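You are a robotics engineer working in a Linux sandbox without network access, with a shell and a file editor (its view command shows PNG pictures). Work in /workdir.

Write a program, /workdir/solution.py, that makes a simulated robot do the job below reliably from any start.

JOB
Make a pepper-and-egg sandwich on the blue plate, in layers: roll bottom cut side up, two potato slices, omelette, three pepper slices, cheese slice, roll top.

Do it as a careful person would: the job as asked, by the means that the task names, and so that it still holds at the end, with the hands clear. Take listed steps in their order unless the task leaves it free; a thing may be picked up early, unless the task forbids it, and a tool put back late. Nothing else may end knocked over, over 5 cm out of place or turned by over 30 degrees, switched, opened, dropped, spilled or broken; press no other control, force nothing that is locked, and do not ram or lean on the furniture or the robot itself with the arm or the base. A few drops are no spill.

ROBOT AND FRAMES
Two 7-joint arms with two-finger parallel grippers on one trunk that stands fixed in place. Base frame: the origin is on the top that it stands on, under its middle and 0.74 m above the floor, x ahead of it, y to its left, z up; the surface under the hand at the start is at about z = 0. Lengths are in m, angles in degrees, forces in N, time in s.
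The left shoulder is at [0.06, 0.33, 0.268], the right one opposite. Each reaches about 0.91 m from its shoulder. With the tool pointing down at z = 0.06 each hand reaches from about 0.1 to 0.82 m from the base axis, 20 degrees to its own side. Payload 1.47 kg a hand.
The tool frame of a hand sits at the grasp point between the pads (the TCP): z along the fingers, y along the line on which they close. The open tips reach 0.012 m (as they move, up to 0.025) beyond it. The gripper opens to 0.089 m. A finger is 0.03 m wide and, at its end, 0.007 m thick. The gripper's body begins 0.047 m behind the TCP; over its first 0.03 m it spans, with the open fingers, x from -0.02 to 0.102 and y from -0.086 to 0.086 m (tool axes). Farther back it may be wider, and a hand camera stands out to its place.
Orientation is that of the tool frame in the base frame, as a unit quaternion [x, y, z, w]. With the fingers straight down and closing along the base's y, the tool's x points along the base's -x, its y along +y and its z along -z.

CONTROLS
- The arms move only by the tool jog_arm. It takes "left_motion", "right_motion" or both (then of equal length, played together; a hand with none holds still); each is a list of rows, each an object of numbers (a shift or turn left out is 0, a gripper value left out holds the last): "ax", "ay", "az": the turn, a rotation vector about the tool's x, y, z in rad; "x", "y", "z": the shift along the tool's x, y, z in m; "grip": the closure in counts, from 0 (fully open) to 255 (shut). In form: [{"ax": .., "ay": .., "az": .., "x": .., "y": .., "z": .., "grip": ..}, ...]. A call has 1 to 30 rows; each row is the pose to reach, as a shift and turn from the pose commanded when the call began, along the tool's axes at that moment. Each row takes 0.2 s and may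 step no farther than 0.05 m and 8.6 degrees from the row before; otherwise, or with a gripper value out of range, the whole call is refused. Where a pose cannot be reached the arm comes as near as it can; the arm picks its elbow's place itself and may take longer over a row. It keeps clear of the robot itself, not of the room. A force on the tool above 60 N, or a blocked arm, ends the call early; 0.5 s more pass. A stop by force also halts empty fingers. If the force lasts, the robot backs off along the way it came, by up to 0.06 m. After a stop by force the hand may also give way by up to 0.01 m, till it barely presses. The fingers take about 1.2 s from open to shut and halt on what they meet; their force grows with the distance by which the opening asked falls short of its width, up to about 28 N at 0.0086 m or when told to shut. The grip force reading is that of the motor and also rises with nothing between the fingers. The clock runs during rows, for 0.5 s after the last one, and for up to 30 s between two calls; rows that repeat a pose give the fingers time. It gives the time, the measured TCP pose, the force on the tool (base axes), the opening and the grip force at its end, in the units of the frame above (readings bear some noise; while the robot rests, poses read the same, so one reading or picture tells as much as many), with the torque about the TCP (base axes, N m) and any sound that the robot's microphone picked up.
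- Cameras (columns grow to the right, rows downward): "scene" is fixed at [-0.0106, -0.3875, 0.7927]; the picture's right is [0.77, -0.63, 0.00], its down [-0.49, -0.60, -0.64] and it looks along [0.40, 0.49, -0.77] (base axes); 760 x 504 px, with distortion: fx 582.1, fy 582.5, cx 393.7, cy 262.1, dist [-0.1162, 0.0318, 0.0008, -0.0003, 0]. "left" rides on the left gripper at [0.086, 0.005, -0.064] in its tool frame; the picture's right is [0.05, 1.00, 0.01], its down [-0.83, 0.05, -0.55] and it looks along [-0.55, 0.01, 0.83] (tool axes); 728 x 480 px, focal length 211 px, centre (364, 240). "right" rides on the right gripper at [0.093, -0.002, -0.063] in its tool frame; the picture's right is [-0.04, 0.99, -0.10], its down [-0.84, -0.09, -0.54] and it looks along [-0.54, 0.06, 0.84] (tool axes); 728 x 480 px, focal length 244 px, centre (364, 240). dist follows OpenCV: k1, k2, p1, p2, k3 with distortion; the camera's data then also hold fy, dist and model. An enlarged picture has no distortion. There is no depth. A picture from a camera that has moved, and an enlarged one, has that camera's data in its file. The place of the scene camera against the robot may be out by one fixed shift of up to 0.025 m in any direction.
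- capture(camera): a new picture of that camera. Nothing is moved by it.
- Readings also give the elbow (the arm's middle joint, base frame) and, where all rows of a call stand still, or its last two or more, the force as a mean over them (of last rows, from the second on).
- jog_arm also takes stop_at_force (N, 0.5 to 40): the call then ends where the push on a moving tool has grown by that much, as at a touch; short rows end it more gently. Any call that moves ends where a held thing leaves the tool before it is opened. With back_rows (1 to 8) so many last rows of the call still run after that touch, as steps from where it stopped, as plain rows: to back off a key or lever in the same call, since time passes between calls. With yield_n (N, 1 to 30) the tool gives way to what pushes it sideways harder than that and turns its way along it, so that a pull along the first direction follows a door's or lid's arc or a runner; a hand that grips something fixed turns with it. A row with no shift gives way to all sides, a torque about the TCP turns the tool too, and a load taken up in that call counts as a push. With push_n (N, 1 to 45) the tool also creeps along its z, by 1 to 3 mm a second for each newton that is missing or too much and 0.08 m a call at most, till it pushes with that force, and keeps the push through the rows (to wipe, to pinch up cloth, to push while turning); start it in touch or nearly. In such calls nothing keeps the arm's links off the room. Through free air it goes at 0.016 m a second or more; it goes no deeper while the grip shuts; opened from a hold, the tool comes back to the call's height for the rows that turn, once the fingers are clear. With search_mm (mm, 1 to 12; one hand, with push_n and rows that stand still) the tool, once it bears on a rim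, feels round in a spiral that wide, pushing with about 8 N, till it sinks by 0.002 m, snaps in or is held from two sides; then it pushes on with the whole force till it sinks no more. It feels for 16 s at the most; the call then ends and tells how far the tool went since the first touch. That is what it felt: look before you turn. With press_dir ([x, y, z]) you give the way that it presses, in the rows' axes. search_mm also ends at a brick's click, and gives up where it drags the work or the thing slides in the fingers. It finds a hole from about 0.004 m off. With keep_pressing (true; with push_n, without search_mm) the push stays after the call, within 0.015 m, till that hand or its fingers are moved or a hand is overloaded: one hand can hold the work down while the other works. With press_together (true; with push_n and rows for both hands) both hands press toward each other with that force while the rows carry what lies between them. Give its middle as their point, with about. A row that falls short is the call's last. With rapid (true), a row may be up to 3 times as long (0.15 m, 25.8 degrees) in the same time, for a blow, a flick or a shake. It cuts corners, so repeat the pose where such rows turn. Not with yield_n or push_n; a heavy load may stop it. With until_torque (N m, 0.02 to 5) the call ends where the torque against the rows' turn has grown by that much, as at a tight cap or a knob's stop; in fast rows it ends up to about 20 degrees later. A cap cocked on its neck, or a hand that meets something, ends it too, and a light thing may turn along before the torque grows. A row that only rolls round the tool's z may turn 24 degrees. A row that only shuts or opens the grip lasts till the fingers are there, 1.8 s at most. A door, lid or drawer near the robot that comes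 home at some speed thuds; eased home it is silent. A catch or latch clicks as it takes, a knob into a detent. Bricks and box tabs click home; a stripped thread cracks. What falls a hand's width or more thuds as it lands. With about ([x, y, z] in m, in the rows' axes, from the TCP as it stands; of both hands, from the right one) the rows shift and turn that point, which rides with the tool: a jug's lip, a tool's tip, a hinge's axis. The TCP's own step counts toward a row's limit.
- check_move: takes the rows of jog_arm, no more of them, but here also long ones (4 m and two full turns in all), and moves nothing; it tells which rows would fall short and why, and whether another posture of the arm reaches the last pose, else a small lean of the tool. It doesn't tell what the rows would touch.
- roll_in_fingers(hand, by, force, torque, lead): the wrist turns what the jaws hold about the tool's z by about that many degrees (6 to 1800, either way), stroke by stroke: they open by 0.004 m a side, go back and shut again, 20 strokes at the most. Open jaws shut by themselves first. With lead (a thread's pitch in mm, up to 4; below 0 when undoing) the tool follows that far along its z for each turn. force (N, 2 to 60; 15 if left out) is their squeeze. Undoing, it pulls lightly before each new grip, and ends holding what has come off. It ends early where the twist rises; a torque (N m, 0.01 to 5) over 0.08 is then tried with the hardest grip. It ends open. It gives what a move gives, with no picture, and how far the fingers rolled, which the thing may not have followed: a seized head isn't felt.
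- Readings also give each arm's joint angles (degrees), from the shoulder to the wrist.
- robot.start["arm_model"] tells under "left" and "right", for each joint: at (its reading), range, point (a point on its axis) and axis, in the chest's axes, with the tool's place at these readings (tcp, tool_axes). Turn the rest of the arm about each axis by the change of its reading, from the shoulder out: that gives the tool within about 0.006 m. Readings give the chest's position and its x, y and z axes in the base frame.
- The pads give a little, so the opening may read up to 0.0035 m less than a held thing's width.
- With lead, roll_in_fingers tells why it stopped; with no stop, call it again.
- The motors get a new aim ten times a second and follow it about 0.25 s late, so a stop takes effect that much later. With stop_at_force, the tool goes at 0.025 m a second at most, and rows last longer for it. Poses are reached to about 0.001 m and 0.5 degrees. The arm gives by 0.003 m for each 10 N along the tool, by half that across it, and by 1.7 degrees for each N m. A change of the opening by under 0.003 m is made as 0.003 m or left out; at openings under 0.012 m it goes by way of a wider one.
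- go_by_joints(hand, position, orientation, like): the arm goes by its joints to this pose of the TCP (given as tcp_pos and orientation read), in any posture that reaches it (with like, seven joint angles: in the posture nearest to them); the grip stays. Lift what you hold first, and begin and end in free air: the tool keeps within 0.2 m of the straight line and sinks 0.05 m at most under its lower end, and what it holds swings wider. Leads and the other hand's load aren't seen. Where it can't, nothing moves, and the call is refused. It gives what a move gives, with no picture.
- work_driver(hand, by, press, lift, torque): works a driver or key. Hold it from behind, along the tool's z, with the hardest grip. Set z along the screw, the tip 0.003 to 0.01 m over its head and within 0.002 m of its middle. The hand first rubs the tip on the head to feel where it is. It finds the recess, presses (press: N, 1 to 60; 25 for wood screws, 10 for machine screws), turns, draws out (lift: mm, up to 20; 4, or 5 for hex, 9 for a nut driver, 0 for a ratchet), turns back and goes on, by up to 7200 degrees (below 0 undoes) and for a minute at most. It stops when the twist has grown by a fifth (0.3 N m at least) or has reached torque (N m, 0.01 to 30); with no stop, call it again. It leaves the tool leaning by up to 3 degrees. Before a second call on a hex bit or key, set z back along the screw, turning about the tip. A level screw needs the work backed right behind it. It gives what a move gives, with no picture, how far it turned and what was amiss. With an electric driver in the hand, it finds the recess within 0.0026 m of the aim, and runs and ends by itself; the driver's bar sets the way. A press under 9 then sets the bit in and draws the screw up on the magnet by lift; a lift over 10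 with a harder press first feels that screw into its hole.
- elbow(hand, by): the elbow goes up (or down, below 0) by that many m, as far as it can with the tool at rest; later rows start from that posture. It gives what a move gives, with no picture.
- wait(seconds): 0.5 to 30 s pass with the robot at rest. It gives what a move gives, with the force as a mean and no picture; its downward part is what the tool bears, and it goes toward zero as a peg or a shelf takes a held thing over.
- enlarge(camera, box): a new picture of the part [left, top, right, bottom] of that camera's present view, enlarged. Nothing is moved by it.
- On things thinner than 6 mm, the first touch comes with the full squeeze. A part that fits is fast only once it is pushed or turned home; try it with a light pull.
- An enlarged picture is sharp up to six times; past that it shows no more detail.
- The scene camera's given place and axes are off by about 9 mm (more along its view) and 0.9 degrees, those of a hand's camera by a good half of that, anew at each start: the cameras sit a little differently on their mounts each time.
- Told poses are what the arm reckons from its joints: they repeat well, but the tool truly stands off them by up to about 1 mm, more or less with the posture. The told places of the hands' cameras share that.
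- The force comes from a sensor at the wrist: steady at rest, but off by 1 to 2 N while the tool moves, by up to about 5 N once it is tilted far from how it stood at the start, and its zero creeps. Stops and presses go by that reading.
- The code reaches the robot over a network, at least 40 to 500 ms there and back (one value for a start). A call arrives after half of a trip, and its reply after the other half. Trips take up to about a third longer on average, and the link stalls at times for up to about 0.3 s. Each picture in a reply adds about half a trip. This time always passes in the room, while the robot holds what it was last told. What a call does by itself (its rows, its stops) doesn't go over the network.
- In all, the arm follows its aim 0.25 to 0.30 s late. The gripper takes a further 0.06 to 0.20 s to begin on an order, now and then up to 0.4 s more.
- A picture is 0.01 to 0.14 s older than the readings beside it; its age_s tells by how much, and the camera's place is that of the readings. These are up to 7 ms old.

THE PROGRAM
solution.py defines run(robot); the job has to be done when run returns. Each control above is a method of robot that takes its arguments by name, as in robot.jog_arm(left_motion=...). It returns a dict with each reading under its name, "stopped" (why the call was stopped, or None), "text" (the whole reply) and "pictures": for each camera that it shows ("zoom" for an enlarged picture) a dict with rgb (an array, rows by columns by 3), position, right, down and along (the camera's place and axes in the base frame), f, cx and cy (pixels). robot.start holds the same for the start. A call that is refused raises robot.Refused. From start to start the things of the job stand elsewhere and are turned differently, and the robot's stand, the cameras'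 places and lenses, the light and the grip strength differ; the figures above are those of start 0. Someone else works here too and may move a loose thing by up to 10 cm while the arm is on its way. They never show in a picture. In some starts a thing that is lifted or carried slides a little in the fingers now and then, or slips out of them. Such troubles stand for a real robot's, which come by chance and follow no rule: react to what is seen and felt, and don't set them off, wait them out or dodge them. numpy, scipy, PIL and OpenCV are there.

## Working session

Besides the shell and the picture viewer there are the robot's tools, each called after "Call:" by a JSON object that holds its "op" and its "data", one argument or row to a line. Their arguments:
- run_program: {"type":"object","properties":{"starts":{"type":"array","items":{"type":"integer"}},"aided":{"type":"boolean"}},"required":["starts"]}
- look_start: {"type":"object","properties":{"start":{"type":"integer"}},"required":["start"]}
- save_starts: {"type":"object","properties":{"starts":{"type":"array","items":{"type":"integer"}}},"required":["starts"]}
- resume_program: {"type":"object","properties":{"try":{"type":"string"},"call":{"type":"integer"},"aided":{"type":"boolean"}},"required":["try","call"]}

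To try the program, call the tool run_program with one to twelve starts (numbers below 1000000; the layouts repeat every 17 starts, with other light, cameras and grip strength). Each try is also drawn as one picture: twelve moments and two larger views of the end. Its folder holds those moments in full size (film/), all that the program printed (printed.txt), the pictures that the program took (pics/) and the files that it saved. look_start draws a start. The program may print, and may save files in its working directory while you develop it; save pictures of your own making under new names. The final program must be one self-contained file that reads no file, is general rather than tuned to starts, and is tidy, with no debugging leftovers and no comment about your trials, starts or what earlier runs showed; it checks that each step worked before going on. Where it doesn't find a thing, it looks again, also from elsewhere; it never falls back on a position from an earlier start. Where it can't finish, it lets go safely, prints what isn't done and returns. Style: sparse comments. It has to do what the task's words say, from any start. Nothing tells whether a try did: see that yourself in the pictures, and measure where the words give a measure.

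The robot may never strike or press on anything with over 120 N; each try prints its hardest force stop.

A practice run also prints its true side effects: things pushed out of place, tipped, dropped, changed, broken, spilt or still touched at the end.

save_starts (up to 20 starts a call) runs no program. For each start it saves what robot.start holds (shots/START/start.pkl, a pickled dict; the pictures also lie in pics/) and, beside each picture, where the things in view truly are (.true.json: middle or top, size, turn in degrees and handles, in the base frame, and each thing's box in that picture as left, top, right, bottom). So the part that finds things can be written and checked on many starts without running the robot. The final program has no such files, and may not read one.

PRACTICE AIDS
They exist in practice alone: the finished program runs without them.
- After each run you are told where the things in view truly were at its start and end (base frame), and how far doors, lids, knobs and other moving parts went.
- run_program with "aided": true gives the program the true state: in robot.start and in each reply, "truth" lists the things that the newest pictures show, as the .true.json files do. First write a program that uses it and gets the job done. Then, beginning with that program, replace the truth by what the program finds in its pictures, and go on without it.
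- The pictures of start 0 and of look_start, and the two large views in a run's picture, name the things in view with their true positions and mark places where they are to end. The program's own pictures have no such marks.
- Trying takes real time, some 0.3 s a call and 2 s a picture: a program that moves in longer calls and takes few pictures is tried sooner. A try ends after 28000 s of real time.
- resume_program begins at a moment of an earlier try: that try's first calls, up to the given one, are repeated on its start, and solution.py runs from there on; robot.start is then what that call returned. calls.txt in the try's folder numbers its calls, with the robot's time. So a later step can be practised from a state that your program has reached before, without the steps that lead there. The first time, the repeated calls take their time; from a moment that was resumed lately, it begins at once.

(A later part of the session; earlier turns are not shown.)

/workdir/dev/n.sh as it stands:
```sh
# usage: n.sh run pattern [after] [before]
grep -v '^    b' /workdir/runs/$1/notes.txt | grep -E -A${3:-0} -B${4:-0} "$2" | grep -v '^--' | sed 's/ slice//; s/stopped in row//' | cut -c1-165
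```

Call:
{"op": "run_program", "data": {
  "starts": [340000,340001,340002,340003,340004,340005,340006,340007]
}}

```text
start 340000: the program ran to its end; ended at 625 s after 378 calls; force stops 0; side effects: none; picture: runs/072_start340000/film.png
truly, at the start (base frame, m): roll bottom middle [0.545, 0.188, 0.009], turned 91.0 degrees; potato slice middle [0.345, -0.279, 0.021], turned -19.0 degrees; potato slice middle [0.44, -0.273, 0.021], turned -7.0 degrees; omelette middle [0.261, -0.18, 0.023], turned 91.0 degrees; roasted pepper slice middle [0.33, -0.156, 0.02], turned -48.0 degrees; roasted pepper slice middle [0.376, -0.144, 0.02], turned 125.0 degrees; roasted pepper slice middle [0.446, -0.178, 0.02], turned -83.0 degrees; cheese slice middle [0.245, 0.243, 0.038], turned 107.0 degrees; roll top middle [0.168, 0.214, 0.019], turned 90.0 degrees; blue oval plate middle [0.312, 0.048, 0.02], turned -74.0 degrees; beech cutting board middle [0.34, 0.001, 0.006], turned -89.0 degrees; cheddar block middle [0.242, 0.247, 0.024], turned 97.0 degrees; black griddle middle [0.339, -0.207, 0.018], turned 87.0 degrees
truly, at the end (base frame, m): roll bottom middle [0.313, 0.048, 0.025], turned 105.0 degrees; potato slice middle [0.322, 0.015, 0.039], turned -74.0 degrees; potato slice middle [0.302, 0.085, 0.039], turned 107.0 degrees; omelette middle [0.31, 0.057, 0.052], turned 105.0 degrees; roasted pepper slice middle [0.315, 0.05, 0.064], turned 16.0 degrees; roasted pepper slice middle [0.303, 0.083, 0.064], turned -165.0 degrees; roasted pepper slice middle [0.323, 0.015, 0.064], turned 16.0 degrees; roll top middle [0.312, 0.049, 0.087], turned 106.0 degrees; blue oval plate middle [0.312, 0.048, 0.02], turned -74.0 degrees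; beech cutting board middle [0.34, 0.001, 0.006], turned -89.0 degrees; cheddar block middle [0.262, 0.247, 0.024], turned 108.0 degrees; black griddle middle [0.339, -0.207, 0.018], turned 87.0 degrees
Trying again: the cheese slice slipped out of the fingers.
Trying again: the right hand does not reach [0.158 0.208 0.15 ].
Trying again: the roll top slipped out of the fingers.

start 340001: the program ran to its end; ended at 517 s after 294 calls; force stops 0; side effects: none; picture: runs/072_start340001/film.png
truly, at the start (base frame, m): roll bottom middle [0.339, 0.295, 0.018], turned 87.0 degrees; potato slice middle [0.315, -0.305, 0.019], turned 137.0 degrees; potato slice middle [0.389, -0.345, 0.019], turned -23.0 degrees; omelette middle [0.237, -0.266, 0.021], turned 88.0 degrees; roasted pepper slice middle [0.318, -0.204, 0.018], turned -98.0 degrees; roasted pepper slice middle [0.363, -0.228, 0.018], turned -69.0 degrees; roasted pepper slice middle [0.406, -0.235, 0.018], turned 120.0 degrees; cheese slice middle [0.232, 0.186, 0.037], turned -99.0 degrees; roll top middle [0.46, -0.044, 0.02], turned 71.0 degrees; blue oval plate middle [0.287, -0.008, 0.018], turned -104.0 degrees; beech cutting board middle [0.305, -0.043, 0.004], turned -90.0 degrees; black griddle middle [0.306, -0.266, 0.016], turned 90.0 degrees
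truly, at the end (base frame, m): roll bottom middle [0.286, -0.008, 0.023], turned 76.0 degrees; potato slice middle [0.296, 0.028, 0.037], turned 76.0 degrees; potato slice middle [0.279, -0.04, 0.037], turned -11.0 degrees; omelette middle [0.286, -0.007, 0.05], turned 76.0 degrees; roasted pepper slice middle [0.296, 0.028, 0.062], turned -13.0 degrees; roasted pepper slice middle [0.277, -0.041, 0.062], turned 165.0 degrees; roasted pepper slice middle [0.287, -0.007, 0.062], turned -13.0 degrees; cheese slice middle [0.285, -0.008, 0.069], turned -104.0 degrees; roll top middle [0.286, -0.007, 0.085], turned 77.0 degrees; blue oval plate middle [0.287, -0.008, 0.018], turned -104.0 degrees; cheddar block middle [0.23, 0.187, 0.022], turned 92.0 degrees; beech cutting board middle [0.305, -0.043, 0.004], turned -90.0 degrees; black griddle middle [0.306, -0.266, 0.016], turned 90.0 degrees
Trying again: the potato slice is no longer where it was seen.

start 340002: the program ran to its end; ended at 610 s after 323 calls; force stops 0; side effects: none; picture: runs/072_start340002/film.png
truly, at the start (base frame, m): roll bottom middle [0.471, -0.017, 0.008], turned -88.0 degrees; potato slice middle [0.287, -0.359, 0.021], turned 34.0 degrees; potato slice middle [0.385, -0.368, 0.021], turned -12.0 degrees; omelette middle [0.219, -0.293, 0.023], turned -87.0 degrees; roasted pepper slice middle [0.292, -0.241, 0.02], turned -95.0 degrees; roasted pepper slice middle [0.339, -0.252, 0.02], turned 118.0 degrees; roasted pepper slice middle [0.385, -0.236, 0.02], turned 116.0 degrees; cheese slice middle [0.197, 0.18, 0.036], turned -93.0 degrees; roll top middle [0.272, 0.179, 0.025], turned 80.0 degrees; blue oval plate middle [0.261, -0.046, 0.02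], turned -91.0 degrees; black griddle middle [0.29, -0.293, 0.018], turned 89.0 degrees; beech cutting board middle [0.289, -0.065, 0.006], turned -91.0 degrees; cheddar block middle [0.202, 0.182, 0.023], turned 89.0 degrees
truly, at the end (base frame, m): roll bottom middle [0.262, -0.046, 0.025], turned -90.0 degrees; potato slice middle [0.263, -0.01, 0.038], turned 91.0 degrees; potato slice middle [0.262, -0.081, 0.038], turned 90.0 degrees; omelette middle [0.262, -0.047, 0.051], turned -90.0 degrees; roasted pepper slice middle [0.261, -0.046, 0.063], turned 0.0 degrees; roasted pepper slice middle [0.262, -0.082, 0.063], turned 1.0 degrees; roasted pepper slice middle [0.263, -0.01, 0.063], turned 0.0 degrees; cheese slice middle [0.262, -0.047, 0.069], turned -90.0 degrees; roll top middle [0.261, -0.046, 0.085], turned 90.0 degrees; blue oval plate middle [0.261, -0.046, 0.02], turned -91.0 degrees; black griddle middle [0.29, -0.293, 0.018], turned 89.0 degrees; beech cutting board middle [0.289, -0.065, 0.006], turned -91.0 degrees; cheddar block middle [0.202, 0.182, 0.023], turned 89.0 degrees
Trying again: the roll bottom has something in the fingers' way.
Trying again: the pepper slice is no longer where it was seen.

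start 340003: the program ran to its end; ended at 615 s after 331 calls; force stops 0; side effects: none; picture: runs/072_start340003/film.png
truly, at the start (base frame, m): roll bottom middle [0.398, 0.196, 0.016], turned 91.0 degrees; potato slice middle [0.371, -0.256, 0.017], turned 105.0 degrees; potato slice middle [0.443, -0.268, 0.017], turned -19.0 degrees; omelette middle [0.279, -0.232, 0.019], turned 90.0 degrees; roasted pepper slice middle [0.331, -0.16, 0.015], turned -76.0 degrees; roasted pepper slice middle [0.385, -0.179, 0.015], turned -89.0 degrees; roasted pepper slice middle [0.429, -0.132, 0.015], turned 135.0 degrees; cheese slice middle [0.222, 0.249, 0.035], turned -87.0 degrees; roll top middle [0.307, 0.277, 0.021], turned 111.0 degrees; blue oval plate middle [0.289, 0.052, 0.016], turned -101.0 degrees; black griddle middle [0.343, -0.217, 0.014], turned 104.0 degrees; beech cutting board middle [0.319, 0.016, 0.001], turned -85.0 degrees
truly, at the end (base frame, m): roll bottom middle [0.29, 0.052, 0.02], turned 80.0 degrees; potato slice middle [0.297, 0.088, 0.035], turned 80.0 degrees; omelette middle [0.289, 0.052, 0.048], turned 79.0 degrees; roasted pepper slice middle [0.292, 0.051, 0.059], turned -11.0 degrees; roasted pepper slice middle [0.298, 0.086, 0.059], turned -11.0 degrees; roasted pepper slice middle [0.283, 0.017, 0.059], turned -12.0 degrees; cheese slice middle [0.289, 0.051, 0.066], turned -102.0 degrees; roll top middle [0.291, 0.055, 0.082], turned 80.0 degrees; blue oval plate middle [0.289, 0.052, 0.016], turned -101.0 degrees; black griddle middle [0.343, -0.217, 0.014], turned 104.0 degrees; beech cutting board middle [0.319, 0.016, 0.001], turned -85.0 degrees; cheddar block middle [0.222, 0.252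, 0.02], turned 102.0 degrees
Trying again: the cheese slice slipped out of the fingers.

start 340004: the program ran to its end; ended at 561 s after 282 calls; force stops 0; side effects: none; picture: runs/072_start340004/film.png
truly, at the start (base frame, m): roll bottom middle [0.531, 0.015, 0.007], turned 113.0 degrees; potato slice middle [0.413, -0.276, 0.012], turned 68.0 degrees; potato slice middle [0.427, -0.2, 0.012], turned -121.0 degrees; omelette middle [0.343, -0.354, 0.014], turned -168.0 degrees; roasted pepper slice middle [0.287, -0.29, 0.011], turned -15.0 degrees; roasted pepper slice middle [0.284, -0.24, 0.011], turned 180.0 degrees; roasted pepper slice middle [0.294, -0.191, 0.011], turned 168.0 degrees; cheese slice middle [0.297, 0.199, 0.029], turned -174.0 degrees; roll top middle [0.465, 0.294, 0.016], turned -10.0 degrees; blue oval plate middle [0.322, -0.023, 0.011], turned -76.0 degrees; black griddle middle [0.363, -0.284, 0.009], turned -177.0 degrees; beech cutting board middle [0.366, -0.052, -0.004], turned -93.0 degrees; cheddar block middle [0.294, 0.194, 0.014], turned 161.0 degrees
truly, at the end (base frame, m): roll bottom middle [0.323, -0.023, 0.015], turned 104.0 degrees; potato slice middle [0.314, 0.011, 0.029], turned 105.0 degrees; potato slice middle [0.332, -0.058, 0.029], turned -74.0 degrees; omelette middle [0.323, -0.023, 0.042], turned -76.0 degrees; roasted pepper slice middle [0.313, 0.011, 0.054], turned -166.0 degrees; roasted pepper slice middle [0.322, -0.023, 0.054], turned 14.0 degrees; roasted pepper slice middle [0.332, -0.057, 0.054], turned -166.0 degrees; cheese slice middle [0.324, -0.022, 0.062], turned -77.0 degrees; roll top middle [0.323, -0.022, 0.078], turned -76.0 degrees; blue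 oval plate middle [0.322, -0.023, 0.011], turned -76.0 degrees; black griddle middle [0.363, -0.284, 0.009], turned -177.0 degrees; beech cutting board middle [0.366, -0.052, -0.004], turned -93.0 degrees; cheddar block middle [0.294, 0.194, 0.014], turned 161.0 degrees

start 340005: the program ran to its end; ended at 559 s after 321 calls; force stops 0; side effects: none; picture: runs/072_start340005/film.png
truly, at the start (base frame, m): roll bottom middle [0.523, 0.082, 0.006], turned 148.0 degrees; potato slice middle [0.319, -0.36, 0.011], turned -24.0 degrees; potato slice middle [0.406, -0.358, 0.011], turned 11.0 degrees; omelette middle [0.252, -0.319, 0.013], turned -92.0 degrees; roasted pepper slice middle [0.313, -0.282, 0.01], turned -111.0 degrees; roasted pepper slice middle [0.358, -0.269, 0.01], turned 58.0 degrees; roasted pepper slice middle [0.433, -0.26, 0.01], turned -79.0 degrees; cheese slice middle [0.272, 0.159, 0.027], turned -65.0 degrees; roll top middle [0.408, 0.25, 0.015], turned 67.0 degrees; blue oval plate middle [0.311, -0.05, 0.01], turned -105.0 degrees; black griddle middle [0.315, -0.308, 0.008], turned 88.0 degrees; beech cutting board middle [0.334, -0.083, -0.004], turned -92.0 degrees; cheddar block middle [0.277, 0.157, 0.013], turned 117.0 degrees; napkin middle [0.203, -0.637, 0.008], its own corners [[0.247, -0.603, -0.009], [0.305, -0.672, -0.009], [0.209, -0.706, -0.009], [0.107, -0.523, -0.009]], 33% lying open
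truly, at the end (base frame, m): roll bottom middle [0.311, -0.051, 0.015], turned 75.0 degrees; potato slice middle [0.301, -0.088, 0.029], turned 75.0 degrees; potato slice middle [0.32, -0.017, 0.029], turned 75.0 degrees; omelette middle [0.311, -0.052, 0.042], turned -104.0 degrees; roasted pepper slice middle [0.313, -0.051, 0.054], turned -14.0 degrees; roasted pepper slice middle [0.32, -0.016, 0.054], turned 166.0 degrees; roasted pepper slice middle [0.301, -0.089, 0.054], turned -15.0 degrees; cheese slice middle [0.313, -0.053, 0.061], turned -105.0 degrees; roll top middle [0.311, -0.05, 0.077], turned 75.0 degrees; blue oval plate middle [0.311, -0.05, 0.01], turned -105.0 degrees; black griddle middle [0.315, -0.308, 0.008], turned 88.0 degrees; beech cutting board middle [0.334, -0.083, -0.004], turned -92.0 degrees; cheddar block middle [0.277, 0.157, 0.013], turned 117.0 degrees; napkin middle [0.203, -0.637, 0.008], its own corners [[0.247, -0.603, -0.009], [0.305, -0.672, -0.009], [0.209, -0.706, -0.009], [0.107, -0.523, -0.009]], 33% lying open
Trying again: the cheese slice slipped out of the fingers.

start 340006: the program ran to its end; ended at 566 s after 277 calls; force stops 0; side effects: none; picture: runs/072_start340006/film.png
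truly, at the start (base frame, m): roll bottom middle [0.313, -0.407, 0.023], turned -173.0 degrees; potato slice middle [0.339, -0.327, 0.019], turned 120.0 degrees; potato slice middle [0.381, -0.26, 0.019], turned -76.0 degrees; omelette middle [0.393, 0.209, 0.018], turned -85.0 degrees; roasted pepper slice middle [0.25, -0.348, 0.019], turned -4.0 degrees; roasted pepper slice middle [0.261, -0.308, 0.019], turned -15.0 degrees; roasted pepper slice middle [0.251, -0.246, 0.019], turned 9.0 degrees; cheese slice middle [0.274, 0.156, 0.037], turned -108.0 degrees; roll top middle [0.459, 0.037, 0.024], turned -149.0 degrees; blue oval plate middle [0.301, -0.067, 0.019], turned -110.0 degrees; beech cutting board middle [0.336, -0.081, 0.004], turned -95.0 degrees; black griddle middle [0.305, -0.34, 0.016], turned 177.0 degrees
truly, at the end (base frame, m): roll bottom middle [0.301, -0.068, 0.024], turned -110.0 degrees; omelette middle [0.301, -0.068, 0.05], turned -110.0 degrees; roasted pepper slice middle [0.302, -0.069, 0.062], turned -19.0 degrees; roasted pepper slice middle [0.312, -0.034, 0.062], turned 159.0 degrees; roasted pepper slice middle [0.29, -0.103, 0.062], turned -20.0 degrees; cheese slice middle [0.301, -0.068, 0.069], turned -110.0 degrees; roll top middle [0.302, -0.068, 0.085], turned -110.0 degrees; blue oval plate middle [0.301, -0.067, 0.019], turned -110.0 degrees; beech cutting board middle [0.336, -0.081, 0.004], turned -95.0 degrees; black griddle middle [0.305, -0.34, 0.016], turned 177.0 degrees; cheddar block middle [0.276, 0.161, 0.022], turned 78.0 degrees

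start 340007: the program ran to its end; ended at 621 s after 310 calls; force stops 0; side effects: none; picture: runs/072_start340007/film.png
truly, at the start (base frame, m): roll bottom middle [0.554, 0.22, 0.008], turned -176.0 degrees; potato slice middle [0.357, -0.324, 0.014], turned 73.0 degrees; potato slice middle [0.434, -0.3, 0.014], turned 60.0 degrees; omelette middle [0.288, -0.255, 0.016], turned -92.0 degrees; roasted pepper slice middle [0.351, -0.206, 0.013], turned 64.0 degrees; roasted pepper slice middle [0.395, -0.206, 0.013], turned -102.0 degrees; roasted pepper slice middle [0.451, -0.208, 0.013], turned 99.0 degrees; cheese slice middle [0.275, 0.248, 0.031], turned 82.0 degrees; roll top middle [0.522, 0.026, 0.015], turned 135.0 degrees; blue oval plate middle [0.339, -0.008, 0.013], turned -89.0 degrees; black griddle middle [0.35, -0.255, 0.011], turned 90.0 degrees; beech cutting board middle [0.355, -0.023, -0.002], turned -92.0 degrees; cheddar block middle [0.276, 0.246, 0.016], turned 73.0 degrees
truly, at the end (base frame, m): roll bottom middle [0.338, -0.008, 0.018], turned 91.0 degrees; potato slice middle [0.341, -0.042, 0.032], turned 92.0 degrees; omelette middle [0.338, -0.009, 0.045], turned -89.0 degrees; roasted pepper slice middle [0.337, 0.027, 0.057], turned -179.0 degrees; roasted pepper slice middle [0.34, -0.008, 0.057], turned 0.0 degrees; roasted pepper slice middle [0.34, -0.044, 0.057], turned 1.0 degrees; cheese slice middle [0.339, -0.01, 0.063], turned 91.0 degrees; roll top middle [0.339, -0.01, 0.079], turned 91.0 degrees; blue oval plate middle [0.339, -0.008, 0.013], turned -89.0 degrees; black griddle middle [0.35, -0.255, 0.011], turned 90.0 degrees; beech cutting board middle [0.355, -0.023, -0.002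], turned -92.0 degrees; cheddar block middle [0.276, 0.246, 0.016], turned 73.0 degrees
Trying again: the pepper slice slipped out of the fingers.
```

```bash
cd /workdir/dev; for s in 340000 340003 340005 340007; do echo == $s; bash n.sh 072_start$s 'slipped|not reach' 0 11 | grep -v "confirm" | cut -c1-150; done; bash n.sh 072_start340000 '^END' 0 16 | cut -c1-150
```

```text
== 340000
  feel False left [-0.1 -0.6 -0.6] t405.1 [244.7 241.9 57.3] w64.9/64.5 g0.0 Fz0.4
    close t407.0 [244.6 241.9 57.3] w50.0/47.1 g7.0 Fz0.8
    settled t408.1 [244.6 241.9 57.3] w50.0/47.1 g6.9 Fz0.6
    close t409.3 [244.6 241.9 57.3] w50.0/47.9 g3.1 Fz0.5
  pinch 47.1 True t409.3 [244.6 241.9 57.3] w50.0/47.9 g3.1 Fz0.5 right [-84 -41 150  94  24  52 -50]
    settled t411.4 [244.4 242.1 59.0] w50.0/47.9 g3.4 Fz0.5
  STOP  7 (right hand): the held thing left the tool; the commanded  t413.5 [244.3 242.1 108.7] w48.3/47.9 g0.0 Fz0.4
    settled t414.6 [244.3 242.1 108.7] w48.3/47.9 g0.1 Fz0.2
  #38 is_gone b0.83 v1.0 d[1.7 1.7 -0.0] pepper [313.5 47.2 63.2] y-165 t1 s[63.6 18.8]
update [38, 39, 40]
PRINT Trying again: the cheese slipped out of the fingers.
    close t468.2 [243.1 240.5 57.8] w50.0/47.7 g3.9 Fz0.9
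    settled t469.3 [243.1 240.5 57.8] w50.0/47.7 g3.9 Fz0.5
  pinch 47.7 True t469.3 [243.1 240.5 57.8] w50.0/47.7 g3.9 Fz0.5 right [-85 -40 152  94  22  52 -48]
    settled t471.3 [242.9 240.4 58.6] w50.0/47.7 g4.1 Fz0.1
  carry [0.2 0.0 1.2] t473.3 [243.1 240.4 110.4] w50.0/47.7 g3.8 Fz-0.2
  carry [-0.7 0.1 -1.2] t476.3 [311.6 47.3 109.2] w50.0/47.7 g3.9 Fz-0.1
  #43 is_gone b0.95 v0.5 d[0.2 0.2 -0.1] blue plate [311.3 48.1 21.0] y106 t0 s[228.1 140.2]
  carry [0.4 -0.4 0.4] t477.6 [312.7 46.8 100.2] w50.0/47.7 g4.2 Fz0.3
  feel True left [0.0 0.6 6.8] t480.4 [312.3 47.8 90.6] w50.0/47.7 g4.5 Fz0.7
  #44 check b0.76 v1.0 d[0.3 -0.1 0.1] cheese [312.2 48.2 70.6] y105 t0 s[126.1 50.9]
GRIP right (0, 0) merit 12.0 gaps 14.0 lean -20
PRINT Trying again: the right hand does not reach [0.158 0.208 0.15 ].
  feel True left [-0.4 0.0 2.7] t528.4 [166.4 204.6 28.6] w72.1/71.6 g0.3 Fz1.0
    close t531.1 [165.4 204.3 33.9] w49.6/48.8 g1.8 Fz0.4
    settled t532.1 [165.4 204.3 33.9] w50.0/48.8 g1.4 Fz0.3
  pinch 48.8 True t532.1 [165.4 204.3 33.9] w50.0/48.8 g1.4 Fz0.3 left [ 60 -24   9 177 -18  45  -6]
    settled t534.2 [165.0 204.2 34.8] w49.6/48.8 g1.5 Fz-0.6
  carry [0.2 0.0 0.2] t538.1 [165.2 204.2 123.1] w49.6/48.8 g1.2 Fz-0.6
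  STOP  7 (left hand): the held thing left the tool; the commanded p t540.0 [246.4 180.1 123.6] w49.0/48.8 g0.0 Fz-0.4
    settled t541.0 [246.3 180.1 123.5] w49.0/48.8 g0.0 Fz-0.3
update [47, 48, 49]
PRINT Trying again: the roll top slipped out of the fingers.
== 340003
  feel True left [-0.1 0.2 7.5] t440.5 [222.4 248.2 62.8] w25.6/25.0 g0.1 Fz0.8
  feel False left [0.0 -0.5 -0.3] t445.6 [222.5 247.5 55.3] w64.3/64.4 g0.1 Fz0.1
    close t447.7 [222.6 247.8 55.7] w49.6/47.0 g10.4 Fz0.4
    settled t448.9 [222.6 247.8 55.7] w49.6/47.0 g9.8 Fz0.4
  pinch 47.0 True t448.9 [222.6 247.8 55.7] w49.6/47.0 g9.8 Fz0.4 right [ 51  40  28  96 -24  50  -4]
    settled t451.2 [222.4 248.0 56.6] w49.6/47.0 g9.9 Fz-0.3
  carry [0.7 -0.2 1.5] t453.3 [223.1 247.8 107.9] w49.6/47.0 g9.9 Fz-0.3
  STOP  10 (right hand): the held thing left the tool; the commanded t455.9 [293.9 81.9 107.5] w45.6/47.0 g0.0 Fz-0.2
    settled t457.1 [294.3 82.0 107.6] w45.6/47.0 g0.2 Fz0.1
update [38, 39, 40]
PRINT Trying again: the cheese slipped out of the fingers.
== 340005
  feel True left [0.9 -0.4 6.6] t419.2 [273.4 158.1 54.8] w25.2/25.0 g0.2 Fz0.1
  feel False left [0.2 -0.1 0.1] t424.0 [272.7 158.4 47.7] w64.0/64.5 g0.2 Fz-0.4
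    close t425.7 [272.7 158.5 47.7] w49.6/47.3 g7.7 Fz-0.1
    settled t426.8 [272.7 158.5 47.7] w49.6/47.3 g7.6 Fz-0.1
  pinch 47.3 True t426.8 [272.7 158.5 47.7] w49.6/47.3 g7.6 Fz-0.1 left [ 14 -17  29 168  18  29 -39]
    settled t428.9 [272.7 158.5 48.9] w49.6/47.3 g7.5 Fz-0.5
  carry [0.1 0.1 -0.2] t430.9 [272.8 158.6 99.7] w49.6/47.3 g8.2 Fz-0.7
  STOP  9 (left hand): the held thing left the tool; the commanded p t433.0 [326.7 30.4 100.4] w46.4/47.3 g0.0 Fz0.0
    settled t434.1 [326.9 30.6 100.6] w46.4/47.3 g0.1 Fz0.1
update [38, 39, 40]
PRINT Trying again: the cheese slipped out of the fingers.
== 340007
  feel False left [0.0 -0.1 0.4] t419.4 [441.8 -208.3 25.7] w74.8/74.9 g0.1 Fz0.7
    close t423.0 [442.1 -208.0 34.1] w61.2/59.8 g3.7 Fz1.8
    settled t424.4 [442.1 -208.0 34.1] w61.5/59.8 g3.3 Fz2.0
  pinch 59.8 True t424.4 [442.1 -208.0 34.1] w61.5/59.8 g3.3 Fz2.0 right [ -4  10  21 144  -8  28  15]
    settled t427.0 [441.8 -208.1 35.0] w61.5/59.8 g3.4 Fz-0.3
  carry [-0.8 -0.2 0.3] t429.7 [441.0 -208.3 105.3] w61.5/59.8 g3.1 Fz0.2
  STOP  25 (right hand): the held thing left the tool; the commanded t435.4 [372.7 -166.4 105.6] w59.8/59.8 g0.2 Fz0.1
    settled t436.7 [372.7 -166.4 105.6] w59.8/59.8 g0.1 Fz0.2
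update [34, 35, 36]
PRINT Trying again: the pepper slipped out of the fingers.
update [47, 48, 49]
PRINT Trying again: the roll top slipped out of the fingers.
GRIP left (0, -0.009) merit 9.3 gaps 7.0 lean -10
  #50 confirm b0.80 v1.0 d[-0.9 0.2 -0.1] roll top [170.8 167.7 20.8] y98 t10 s[159.5 57.5]
  feel True left [0.0 -0.8 2.0] t585.1 [169.1 172.3 27.9] w64.9/64.8 g0.6 Fz0.4
  #51 confirm b0.67 v0.9 d[0.5 -0.2 0.1] roll top [170.9 168.2 20.9] y98 t10 s[160.4 57.7]
    close t588.0 [168.3 173.1 31.7] w50.0/49.2 g2.0 Fz0.7
    settled t589.0 [168.3 173.1 31.7] w50.0/49.2 g1.6 Fz1.3
  pinch 49.2 True t589.0 [168.3 173.1 31.7] w50.0/49.2 g1.6 Fz1.3 left [ 60 -27   5 180 -17  34  -1]
    settled t591.1 [168.3 173.2 32.8] w50.0/49.2 g2.5 Fz-0.5
  carry [-0.5 0.2 0.2] t593.9 [167.8 173.4 121.2] w50.0/49.2 g2.2 Fz-0.7
  carry [-0.3 -1.5 -0.1] t596.7 [310.4 51.1 121.1] w49.6/49.2 g1.6 Fz-0.6
  #52 is_gone b0.95 v0.7 d[-0.7 0.2 -0.3] blue plate [311.5 47.2 20.8] y105 t0 s[228.1 140.1]
  carry [0.0 1.5 -0.3] t598.2 [310.7 54.1 106.5] w49.6/49.2 g1.3 Fz-0.3
  feel True left [0.2 -0.1 10.0] t601.3 [310.9 52.5 100.8] w50.0/49.2 g2.0 Fz0.5
  #53 check b0.88 v1.0 d[0.5 0.2 0.8] roll top [312.1 47.7 87.4] y105 t0 s[159.6 57.9]
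END
```

```bash
cd /workdir; ls; cat dev/mk.sh; wc -l dev/p1_vision.py dev/p2_task.py dev/p3_dev.py; cat dev/p1_vision.py
```

```text
dev
pics
runs
shots
solution.py
start0
cd /workdir/dev; cat p1_vision.py p2_task.py > ../solution.py; [ "$1" = final ] || cat p3_dev.py $1 >> ../solution.py; python3 -m py_compile ../solution.py; rm -rf ../__pycache__
  400 dev/p1_vision.py
  757 dev/p2_task.py
   72 dev/p3_dev.py
 1229 total
"""Builds a pepper-and-egg sandwich on the blue plate, guided by the hand cameras and by touch."""
from collections import Counter
from copy import copy
from dataclasses import dataclass, replace
from itertools import combinations, islice

import cv2
import numpy as np
from scipy import fft, ndimage
from scipy.spatial.transform import Rotation

MM = 0.001
UP = np.array([0.0, 0.0, 1.0])
DOWNWARD = np.diag([-1.0, 1.0, -1.0])
OPEN = 0.0887


def turn(degrees, axis="z"):
    return Rotation.from_euler(axis, degrees, degrees=True).as_matrix()


def spin(vector):
    return Rotation.from_rotvec(vector).as_matrix()


def slant(rot):
    return np.degrees(np.arccos(min(abs(rot[2, 2]), 1.0)))


def wrap(degrees, period=180):
    return (degrees + period / 2) % period - period / 2


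def tip_reach(opening):
    """How far the finger tips stand beyond the TCP; they swing on 55 mm links."""
    return np.sqrt(0.055 ** 2 - (opening / 2 - 0.009) ** 2) - 0.0297


# ---------------------------------------------------------------- things

@dataclass(frozen=True)
class Kind:
    name: str
    size: tuple                        # usual length, width and height
    squareness: float                  # exponent of the outline, a superellipse
    rings: tuple                       # (share of the height, share of the outline) of what shows as its edge
    tint: tuple                        # usual redness and yellowness, then their spreads
    rough: float = 1.2 * MM            # how far the true outline strays from the model
    contrast: tuple = (0.7, 1.5, 1.0)  # what brightness, redness and yellowness count for at its edge
    vary: float = 0.04                 # by what share its size may differ
    bare: float = 50                   # the percentage of its face that is free of glare and of other things


DOME = tuple((h, (1 - h ** 2.4) ** (1 / 2.4)) for h in (0, 0.25, 0.45, 0.62, 0.76, 0.87, 0.95, 0.99))
FACE, SLAB = ((1, 1),), ((0, 1), (1, 1))
PILLOW = ((0.25, 1), (0.9, 1), (1, 0.95))
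BOTTOM = Kind("roll bottom", (0.160, 0.058, 0.017), 3.0, FACE, (0.15, 0.32, 0.08, 0.12))
POTATO = Kind("potato slice", (0.061, 0.043, 0.011), 2.0, ((0.97, 0.97),), (0.24, 0.58, 0.10, 0.17), 1.5 * MM)
OMELETTE = Kind("omelette", (0.139, 0.056, 0.015), 5.0, PILLOW, (0.2, 0.85, 0.11, 0.25), 2.5 * MM)
PEPPER = Kind("pepper slice", (0.063, 0.019, 0.009), 4.0, PILLOW, (1.25, 0.75, 0.25, 0.35), 1.5 * MM, (0, 1, 0),
              bare=10)
CHEESE = Kind("cheese slice", (0.125, 0.050, 0.005), 40.0, ((0.9, 1),), (0.32, 0.85, 0.12, 0.35))
LID = Kind("roll top", (0.160, 0.058, 0.027), 3.0, DOME, (0.39, 0.65, 0.10, 0.2), 1.5 * MM)
PLATE = Kind("blue plate", (0.228, 0.139, 0.017), 2.0, ((0.72, 1), (0.84, 1)), (-0.22, -0.36, 0.15, 0.15),
             contrast=(0.1, 1, 1), bare=20)
GRIDDLE = Kind("griddle", (0.252, 0.234, 0.013), 14.0, ((0.9, 1),), (0.05, 0.05, 0.15, 0.15), 3 * MM,
               vary=0.09, bare=20)


@dataclass(eq=False)
class Thing:
    kind: Kind
    pos: np.ndarray
    rot: np.ndarray
    size: np.ndarray

    @property
    def yaw(self):
        return np.degrees(np.arctan2(self.rot[1, 0], self.rot[0, 0]))

    @property
    def tilt(self):
        return slant(self.rot)

    @property
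    def top(self):
        return self.pos[2] + self.size[2] / 2

    @property
    def foot(self):
        return self.pos[2] - self.size[2] / 2

    @property
    def peak(self):
        return self.pos[2] + np.abs(self.rot[2]) @ self.size / 2

    def ring(self):
        angle = np.linspace(0, 2 * np.pi, 48, endpoint=False)
        circle = np.c_[np.cos(angle), np.sin(angle)]
        return circle / np.linalg.norm(circle, self.kind.squareness, axis=1, keepdims=True) * self.size[:2] / 2

    def corners(self, rings=None):
        ring = self.ring()
        return np.vstack([np.c_[ring * share, np.full(len(ring), (height - 0.5) * self.size[2])]
                          for height, share in rings or self.kind.rings])

    def to_base(self, points):
        return points @ self.rot.T + self.pos

    def distance(self, points):
        """How far the points lie outside the footprint; below 0 inside."""
        hull = cv2.convexHull((self.to_base(self.corners(SLAB))[:, :2] / MM).astype(np.float32))
        return np.array([-cv2.pointPolygonTest(hull, (x / MM, y / MM), True) * MM for x, y, *_ in points])

    def unrolled(self):
        """The same thing rolled about its length till it lies flat or stands on edge."""
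        along, across = self.rot[:, 0], turn(self.yaw)[:, 1]
        order = [0, 1, 2] if abs(self.rot[:, 1] @ across) > 0.57 else [0, 2, 1]
        return replace(self, rot=np.c_[along, across, np.cross(along, across)], size=self.size[order])

    def covers(self, point):
        return self.distance([point])[0] < 0


def lying(kind, pos, yaw, size=None):
    return Thing(kind, np.array(pos, float), turn(yaw), np.array(kind.size if size is None else size))


# ---------------------------------------------------------------- seeing

@dataclass(eq=False)
class Mount:
    """Place and axes of a hand's camera in its tool frame."""
    pos: np.ndarray
    rot: np.ndarray


class View:
    """A picture from a hand's camera, with a mask of what the gripper leaves free."""

    def __init__(self, picture, mount, tool_pos, tool_rot, opening):
        self.mount, self.tool_pos, self.tool_rot = mount, tool_pos, tool_rot
        self.f, self.centre = picture["f"], np.array([picture["cx"], picture["cy"]]) - 0.5
        self.rgb = cv2.GaussianBlur(picture["rgb"].astype(np.float32), (0, 0), 0.7) + 20
        self.free = np.zeros(self.rgb.shape[:2], np.uint8)
        self.free[3:-3, 3:-3] = 1
        tip, inner = tip_reach(opening), opening / 2
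        for side in (-1, 1):
            for ys, zs in (((inner - 0.001, inner + 0.011), (tip - 0.045, tip + 0.001)),
                           ((inner - 0.005, inner + 0.04), (-0.065, tip - 0.04)),
                           ((0, 0.07), (-0.08, -0.055))):
                box = np.array([[x, side * y, z] for x in (-0.016, 0.016) for y in ys for z in zs])
                self.blank(self.free, box @ tool_rot.T + tool_pos)

    @property
    def pos(self):
        return self.tool_pos + self.tool_rot @ self.mount.pos

    @property
    def rot(self):
        return self.tool_rot @ self.mount.rot

    def project(self, points):
        local = (points - self.pos) @ self.rot
        return np.clip(self.centre + self.f * local[..., :2] / np.maximum(local[..., 2:], MM), -4000, 4000)

    def blank(self, mask, points):
        hull = cv2.convexHull(self.project(points).round().astype(np.int32))
        cv2.fillConvexPoly(mask, hull, 0)
        cv2.polylines(mask, [hull], True, 0, 3)

    def without(self, things):
        """The same view, ignoring what these things cover."""
        view = copy(self)
        view.free = self.free.copy()
        for thing in things:
            self.blank(view.free, thing.to_base(thing.corners(DOME if thing.kind is LID else SLAB)))
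        return view


def sample(image, pixels):
    flat = pixels.astype(np.float32).reshape(len(pixels), -1, 2)
    return cv2.remap(image, flat, None, cv2.INTER_LINEAR, borderMode=cv2.BORDER_REPLICATE).reshape(
        pixels.shape[:-1] + image.shape[2:])


OUTLINE_POINTS = 72
OPPONENTS = np.float32([[1 / 3, 1 / 3, 1 / 3], [1, -1, 0], [0.5, 0.5, -1]]).T  # brightness, redness, yellowness


def outline(thing, view):
    """Points on the visible outline: in the thing's frame, in the picture, and their outward normals."""
    corners = thing.corners()
    hull = cv2.convexHull(view.project(thing.to_base(corners)).astype(np.float32), returnPoints=False)[:, 0]
    loop = corners[np.r_[hull, hull[0]]]
    run = np.r_[0, np.cumsum(np.linalg.norm(np.diff(loop, axis=0) / np.sqrt(thing.size[[0, 1, 1]]), axis=1))]
    at = (np.arange(OUTLINE_POINTS) + 0.5) / OUTLINE_POINTS * run[-1]
    points = np.column_stack([np.interp(at, run, column) for column in loop.T])
    along = np.diff(view.project(thing.to_base(loop)), axis=0)[np.searchsorted(run, at) - 1]
    normals = along[:, ::-1] * [1, -1] / (np.linalg.norm(along, axis=1, keepdims=True) + 1e-9)
    pixels = view.project(thing.to_base(points))
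    seen = sample(view.free, pixels) > 0
    return points[seen], pixels[seen], normals[seen]


def edge_strength(kind, view, pixels, normals, offsets):
    """Colour change across the outline, for each point and each offset along its normal."""
    across = pixels[:, None] + offsets[:, None] * normals[:, None]
    along = (normals[:, ::-1] * [1, -1])[:, None]
    profile = sum(sample(view.rgb, across + k * along) for k in (-1.5, 0, 1.5))
    step = offsets[1] - offsets[0]
    change = ndimage.gaussian_filter1d(profile, 0.7 / step, axis=1, order=1, mode="nearest") / step
    level = ndimage.uniform_filter1d(profile, int(16 / step) | 1, axis=1, mode="nearest")
    if kind is PEPPER:
        level = level[..., :1]
    return np.linalg.norm(change / level @ OPPONENTS * kind.contrast, axis=2)


def edge_equations(thing, view, search):
    """Weighted linear equations that draw the outline to the nearest strong edges."""
    points, pixels, normals = outline(thing, view)
    if len(points) < 8:
        return np.zeros((0, 8)), np.zeros((0, 6)), np.zeros(0), np.zeros(0)
    local = (thing.to_base(points) - view.pos) @ view.rot
    depth = local[:, 2:]
    slope = view.f / depth * np.c_[normals, -np.sum(normals * local[:, :2] / depth, axis=1)]
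    scale = np.linalg.norm(slope, axis=1)
    spread = np.clip(max(search, thing.kind.rough) * scale, 1.2, 16)
    offsets = np.arange(-np.ceil(2.5 * spread.max()) - 2, np.ceil(2.5 * spread.max()) + 2.1, 1 / 3)
    strength = edge_strength(thing.kind, view, pixels, normals, offsets)
    peaks = np.where(strength >= ndimage.maximum_filter1d(strength, 5, axis=1), strength, 0)
    best = np.argmax(np.sqrt(peaks) * np.exp(-0.5 * (offsets / spread[:, None]) ** 2), axis=1)
    found = peaks[np.arange(len(best)), best]
    noise = np.hypot(0.5, scale * thing.kind.rough / 2)[:, None]
    own = slope @ view.rot.T @ thing.rot
    by_thing = np.c_[own, np.cross(points, own), own[:, :2] * points[:, :2]]
    by_mount = np.c_[-slope, np.cross(slope, local)]
    return by_thing / noise, by_mount / noise, offsets[best] / noise[:, 0], 0.25 * found ** 2 / (found ** 2 + 0.02 ** 2)


def slack(shift=(15, 15, 8), tilt=(0.3, 0.3), yaw=15, size=0.04):
    """How far a fit may stray from its first guess, in mm, degrees and shares of the size."""
    return np.r_[np.array(shift) * MM, np.radians([*tilt, yaw]), size, size]


MOUNT_SLACK = np.r_[4 * MM, 4 * MM, 7 * MM, [np.radians(0.5)] * 3]


def fit(things, views, slacks, searches=(5, 3, 2, 1.5, 1, 1), mounts=()):
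    """Moves the things, and the given camera mounts, till their outlines lie on edges in all views."""
    sigma = np.concatenate([*slacks, *[MOUNT_SLACK] * len(mounts)])
    moved = np.zeros(len(sigma))
    first = {part: 8 * i for i, part in enumerate(things)}
    first.update({mount: 8 * len(things) + 6 * i for i, mount in enumerate(mounts)})
    for search in searches:
        blocks = []
        for thing in things:
            for view in views:
                by_thing, by_mount, gap, weight = edge_equations(thing, view, search * MM)
                block = np.zeros((len(gap), len(sigma)))
                block[:, first[thing]:first[thing] + 8] = by_thing
                if view.mount in first:
                    block[:, first[view.mount]:first[view.mount] + 6] = by_mount
                blocks.append((block * sigma, gap, weight))
        matrix, gap, weight = map(np.concatenate, zip(*blocks))
        step = np.zeros(len(sigma))
        for tolerance in (3 * search, 1.5 * search, max(search / 2, 1.2), max(search / 3, 1.2)):
            weighted = matrix.T * weight / (1 + ((gap - matrix @ step) / tolerance) ** 2)
            step = np.linalg.solve(weighted @ matrix + np.eye(len(sigma)), weighted @ gap - moved)
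        moved += step
        for part, start in first.items():
            change = (step * sigma)[start:start + 8]
            part.pos = part.pos + part.rot @ change[:3]
            part.rot = part.rot @ spin(change[3:6])
            if isinstance(part, Thing):
                part.size = part.size * np.r_[1 + change[6:], 1]


def support(thing, views):
    """The share of the visible outline that lies on an edge, and how much of the outline is visible."""
    scores = []
    offsets = np.arange(-8, 8.1, 0.5)
    for view in views:
        points, pixels, normals = outline(thing, view)
        if len(points) >= 8:
            strength = edge_strength(thing.kind, view, pixels, normals, offsets)
            depth = (thing.to_base(points) - view.pos) @ view.rot[:, 2:]
            near = np.abs(offsets) <= 0.7 + thing.kind.rough * view.f / depth
            peak = np.max(strength * near * (strength >= ndimage.maximum_filter1d(strength, 5, axis=1)), axis=1)
            scores.extend(peak ** 2 / (peak ** 2 + (2 * np.median(strength, axis=1)) ** 2 + 0.012 ** 2))
    return np.sum(scores) / max(len(scores), 0.4 * OUTLINE_POINTS), len(scores) / OUTLINE_POINTS


def tint_error(kind, rgb):
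    tint = (np.log(rgb) @ OPPONENTS)[..., 1:]
    return np.sum(((tint - kind.tint[:2]) / kind.tint[2:]) ** 2, axis=-1)


def belief(thing, views):
    """About 1 where outline, colour and size all agree with the pictures; under 0.5 where they don't."""
    errors = []
    for view in views:
        pixels = view.project(thing.to_base(thing.corners(((0.9, 0.35), (0.9, 0.6), (0.9, 0.8)))))
        pixels = pixels[sample(view.free, pixels) > 0]
        if len(pixels) >= 12:
            errors.append(np.percentile(tint_error(thing.kind, sample(view.rgb, pixels)), thing.kind.bare))
    if not errors:
        return 0.0
    misfit = np.abs(np.log(np.sort(thing.size) / np.sort(thing.kind.size))).max()
    return support(thing, views)[0] - 0.015 * np.percentile(errors, 30) - 25 * max(misfit - thing.kind.vary, 0) ** 2


class Plan:
    """The edges and colours that some views show, as seen from above on a level plane."""

    CELL = 2 * MM

    def __init__(self, views, height, area):
        self.height = height
        self.xs, self.ys = np.arange(*area[0], self.CELL), np.arange(*area[1], self.CELL)
        grid = np.stack(np.meshgrid(self.xs, self.ys, height, indexing="ij"), -1)[:, :, 0].astype(np.float32)
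        edges, rgb, total = 0, 1e-3, 1e-5
        for view in views:
            pixels = view.project(grid)
            image = sample(view.rgb, pixels)
            steep = (view.pos[2] - height) / np.linalg.norm(grid - view.pos, axis=2)
            weight = cv2.erode(sample(view.free, pixels), np.ones((3, 3))) * steep ** 4
            shades = np.log(image) @ OPPONENTS * np.float32(Kind.contrast)
            dx, dy = np.gradient(cv2.GaussianBlur(shades, (0, 0), 0.7), axis=(0, 1))
            power = np.sum(dx ** 2 + dy ** 2, axis=2)
            edges = edges + weight * np.sum((dx + 1j * dy) ** 2, axis=2) / (power + 0.025 ** 2)
            rgb, total = rgb + weight[..., None] * image, total + weight
        self.edges, self.rgb = edges / total, rgb / total[..., None]

    def guesses(self, kind, count):
        """The likeliest poses for a kind, by matching its outline and colour at every turn."""
        half = int(0.6 * np.hypot(*kind.size[:2]) / self.CELL) + 3
        shape = [fft.next_fast_len(n + 2 * half) for n in self.edges.shape]
        edges = fft.fft2(self.edges.astype(np.complex64), shape)
        colour = fft.fft2(np.exp(-tint_error(kind, self.rgb) / 8).astype(np.float32), shape)
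        steps = np.arange(half, -half - 1, -1) * self.CELL
        yaws = np.arange(0, 180, 5 if kind.size[0] > 0.1 else 10)
        scores = []
        for yaw in yaws:
            own = (steps[:, None] + 1j * steps) * np.exp(-1j * np.radians(yaw))
            level = np.linalg.norm([2 * own.real / kind.size[0], 2 * own.imag / kind.size[1]], kind.squareness, axis=0)
            dx, dy = np.gradient(level)
            slope = np.hypot(dx, dy) + 1e-9
            band = np.exp(-0.5 * ((level - 1) / slope) ** 2) / np.sqrt(slope)
            match = edges * fft.fft2((band / band.sum() * ((dx - 1j * dy) / slope) ** 2).astype(np.complex64), shape)
            match += colour * fft.fft2(((level < 1) * 0.25 / np.sum(level < 1)).astype(np.float32), shape)
            scores.append(fft.ifft2(match).real[half:half + len(self.xs), half:half + len(self.ys)])
        best, turned = np.max(scores, axis=0), np.argmax(scores, axis=0)
        peaks = sorted(np.argwhere(best == ndimage.maximum_filter(best, 11)), key=lambda p: -best[tuple(p)])
        z = self.height - (outline_share(kind) - 0.5) * kind.size[2]
        return [lying(kind, [self.xs[i], self.ys[j], z], yaws[turned[i, j]]) for i, j in peaks[:count]]


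def outline_share(kind):
    return 0.35 if kind is LID else np.mean([height for height, _ in kind.rings])


def free_slack(thing):
    if thing.kind in (BOTTOM, LID) or thing.tilt > 4:
        return slack(tilt=(10, 6))
    return slack(size=thing.kind.vary)


def refit(thing, views, freedom, searches=(4, 3, 2, 1.5, 1), shifts=(0,)):
    """The best of some fits that begin at shifts along the thing, as (belief, thing)."""
    fits = [replace(thing, pos=thing.pos + shift * thing.rot[:, 0]) for shift in shifts]
    for guess in fits:
        fit([guess], views, [freedom], searches)
    return max(((belief(guess, views), guess) for guess in fits),
               key=lambda pair: pair[0] - np.linalg.norm(pair[1].pos - thing.pos))


def search(kind, views, foot, area, count):
    """Candidates for a kind that lies about at that height in the area, as (belief, thing)."""
    for guess in Plan(views, foot + outline_share(kind) * kind.size[2], area).guesses(kind, count):
        score, thing = refit(guess, views, free_slack(guess),
                             (15, 15, 10, 5, 3) if kind is GRIDDLE else (7, 7, 5, 3, 2, 1.5, 1))
        if 0.2 < score < 0.85 and kind not in (PLATE, GRIDDLE):
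            tipped = refit(thing, views, slack((15, 15, 15), (20, 15), size=0.02), (10, 7, 5, 3, 2, 1.5, 1))
            if tipped[0] > score + 0.06 and tipped[1].tilt > 6:
                score, thing = tipped
        yield score, thing.unrolled() if kind is PEPPER else thing


def red_lumps(views, space):
    """Guesses at pepper slices in any pose, from where in the space the views see red."""
    grid = np.stack(np.meshgrid(*(np.arange(*span, 3 * MM) for span in space), indexing="ij"), -1)
    votes = sum(sample(view.free * np.sign(10 - tint_error(PEPPER, view.rgb)), view.project(grid)) for view in views)
    labels, _ = ndimage.label(votes > 1.5)
    for label in np.flatnonzero(np.bincount(labels.ravel()) > 60)[1:]:
        points = grid[labels == label]
        x, y, z = np.linalg.eigh(np.cov(points.T))[1][:, -1]
        for roll in (0, 60, 120):
            rot = Rotation.from_euler("ZY", [np.arctan2(y, x), -np.arcsin(z)]).as_matrix() @ turn(roll, "x")
            yield Thing(PEPPER, points.mean(axis=0), rot, np.array(PEPPER.size))
```

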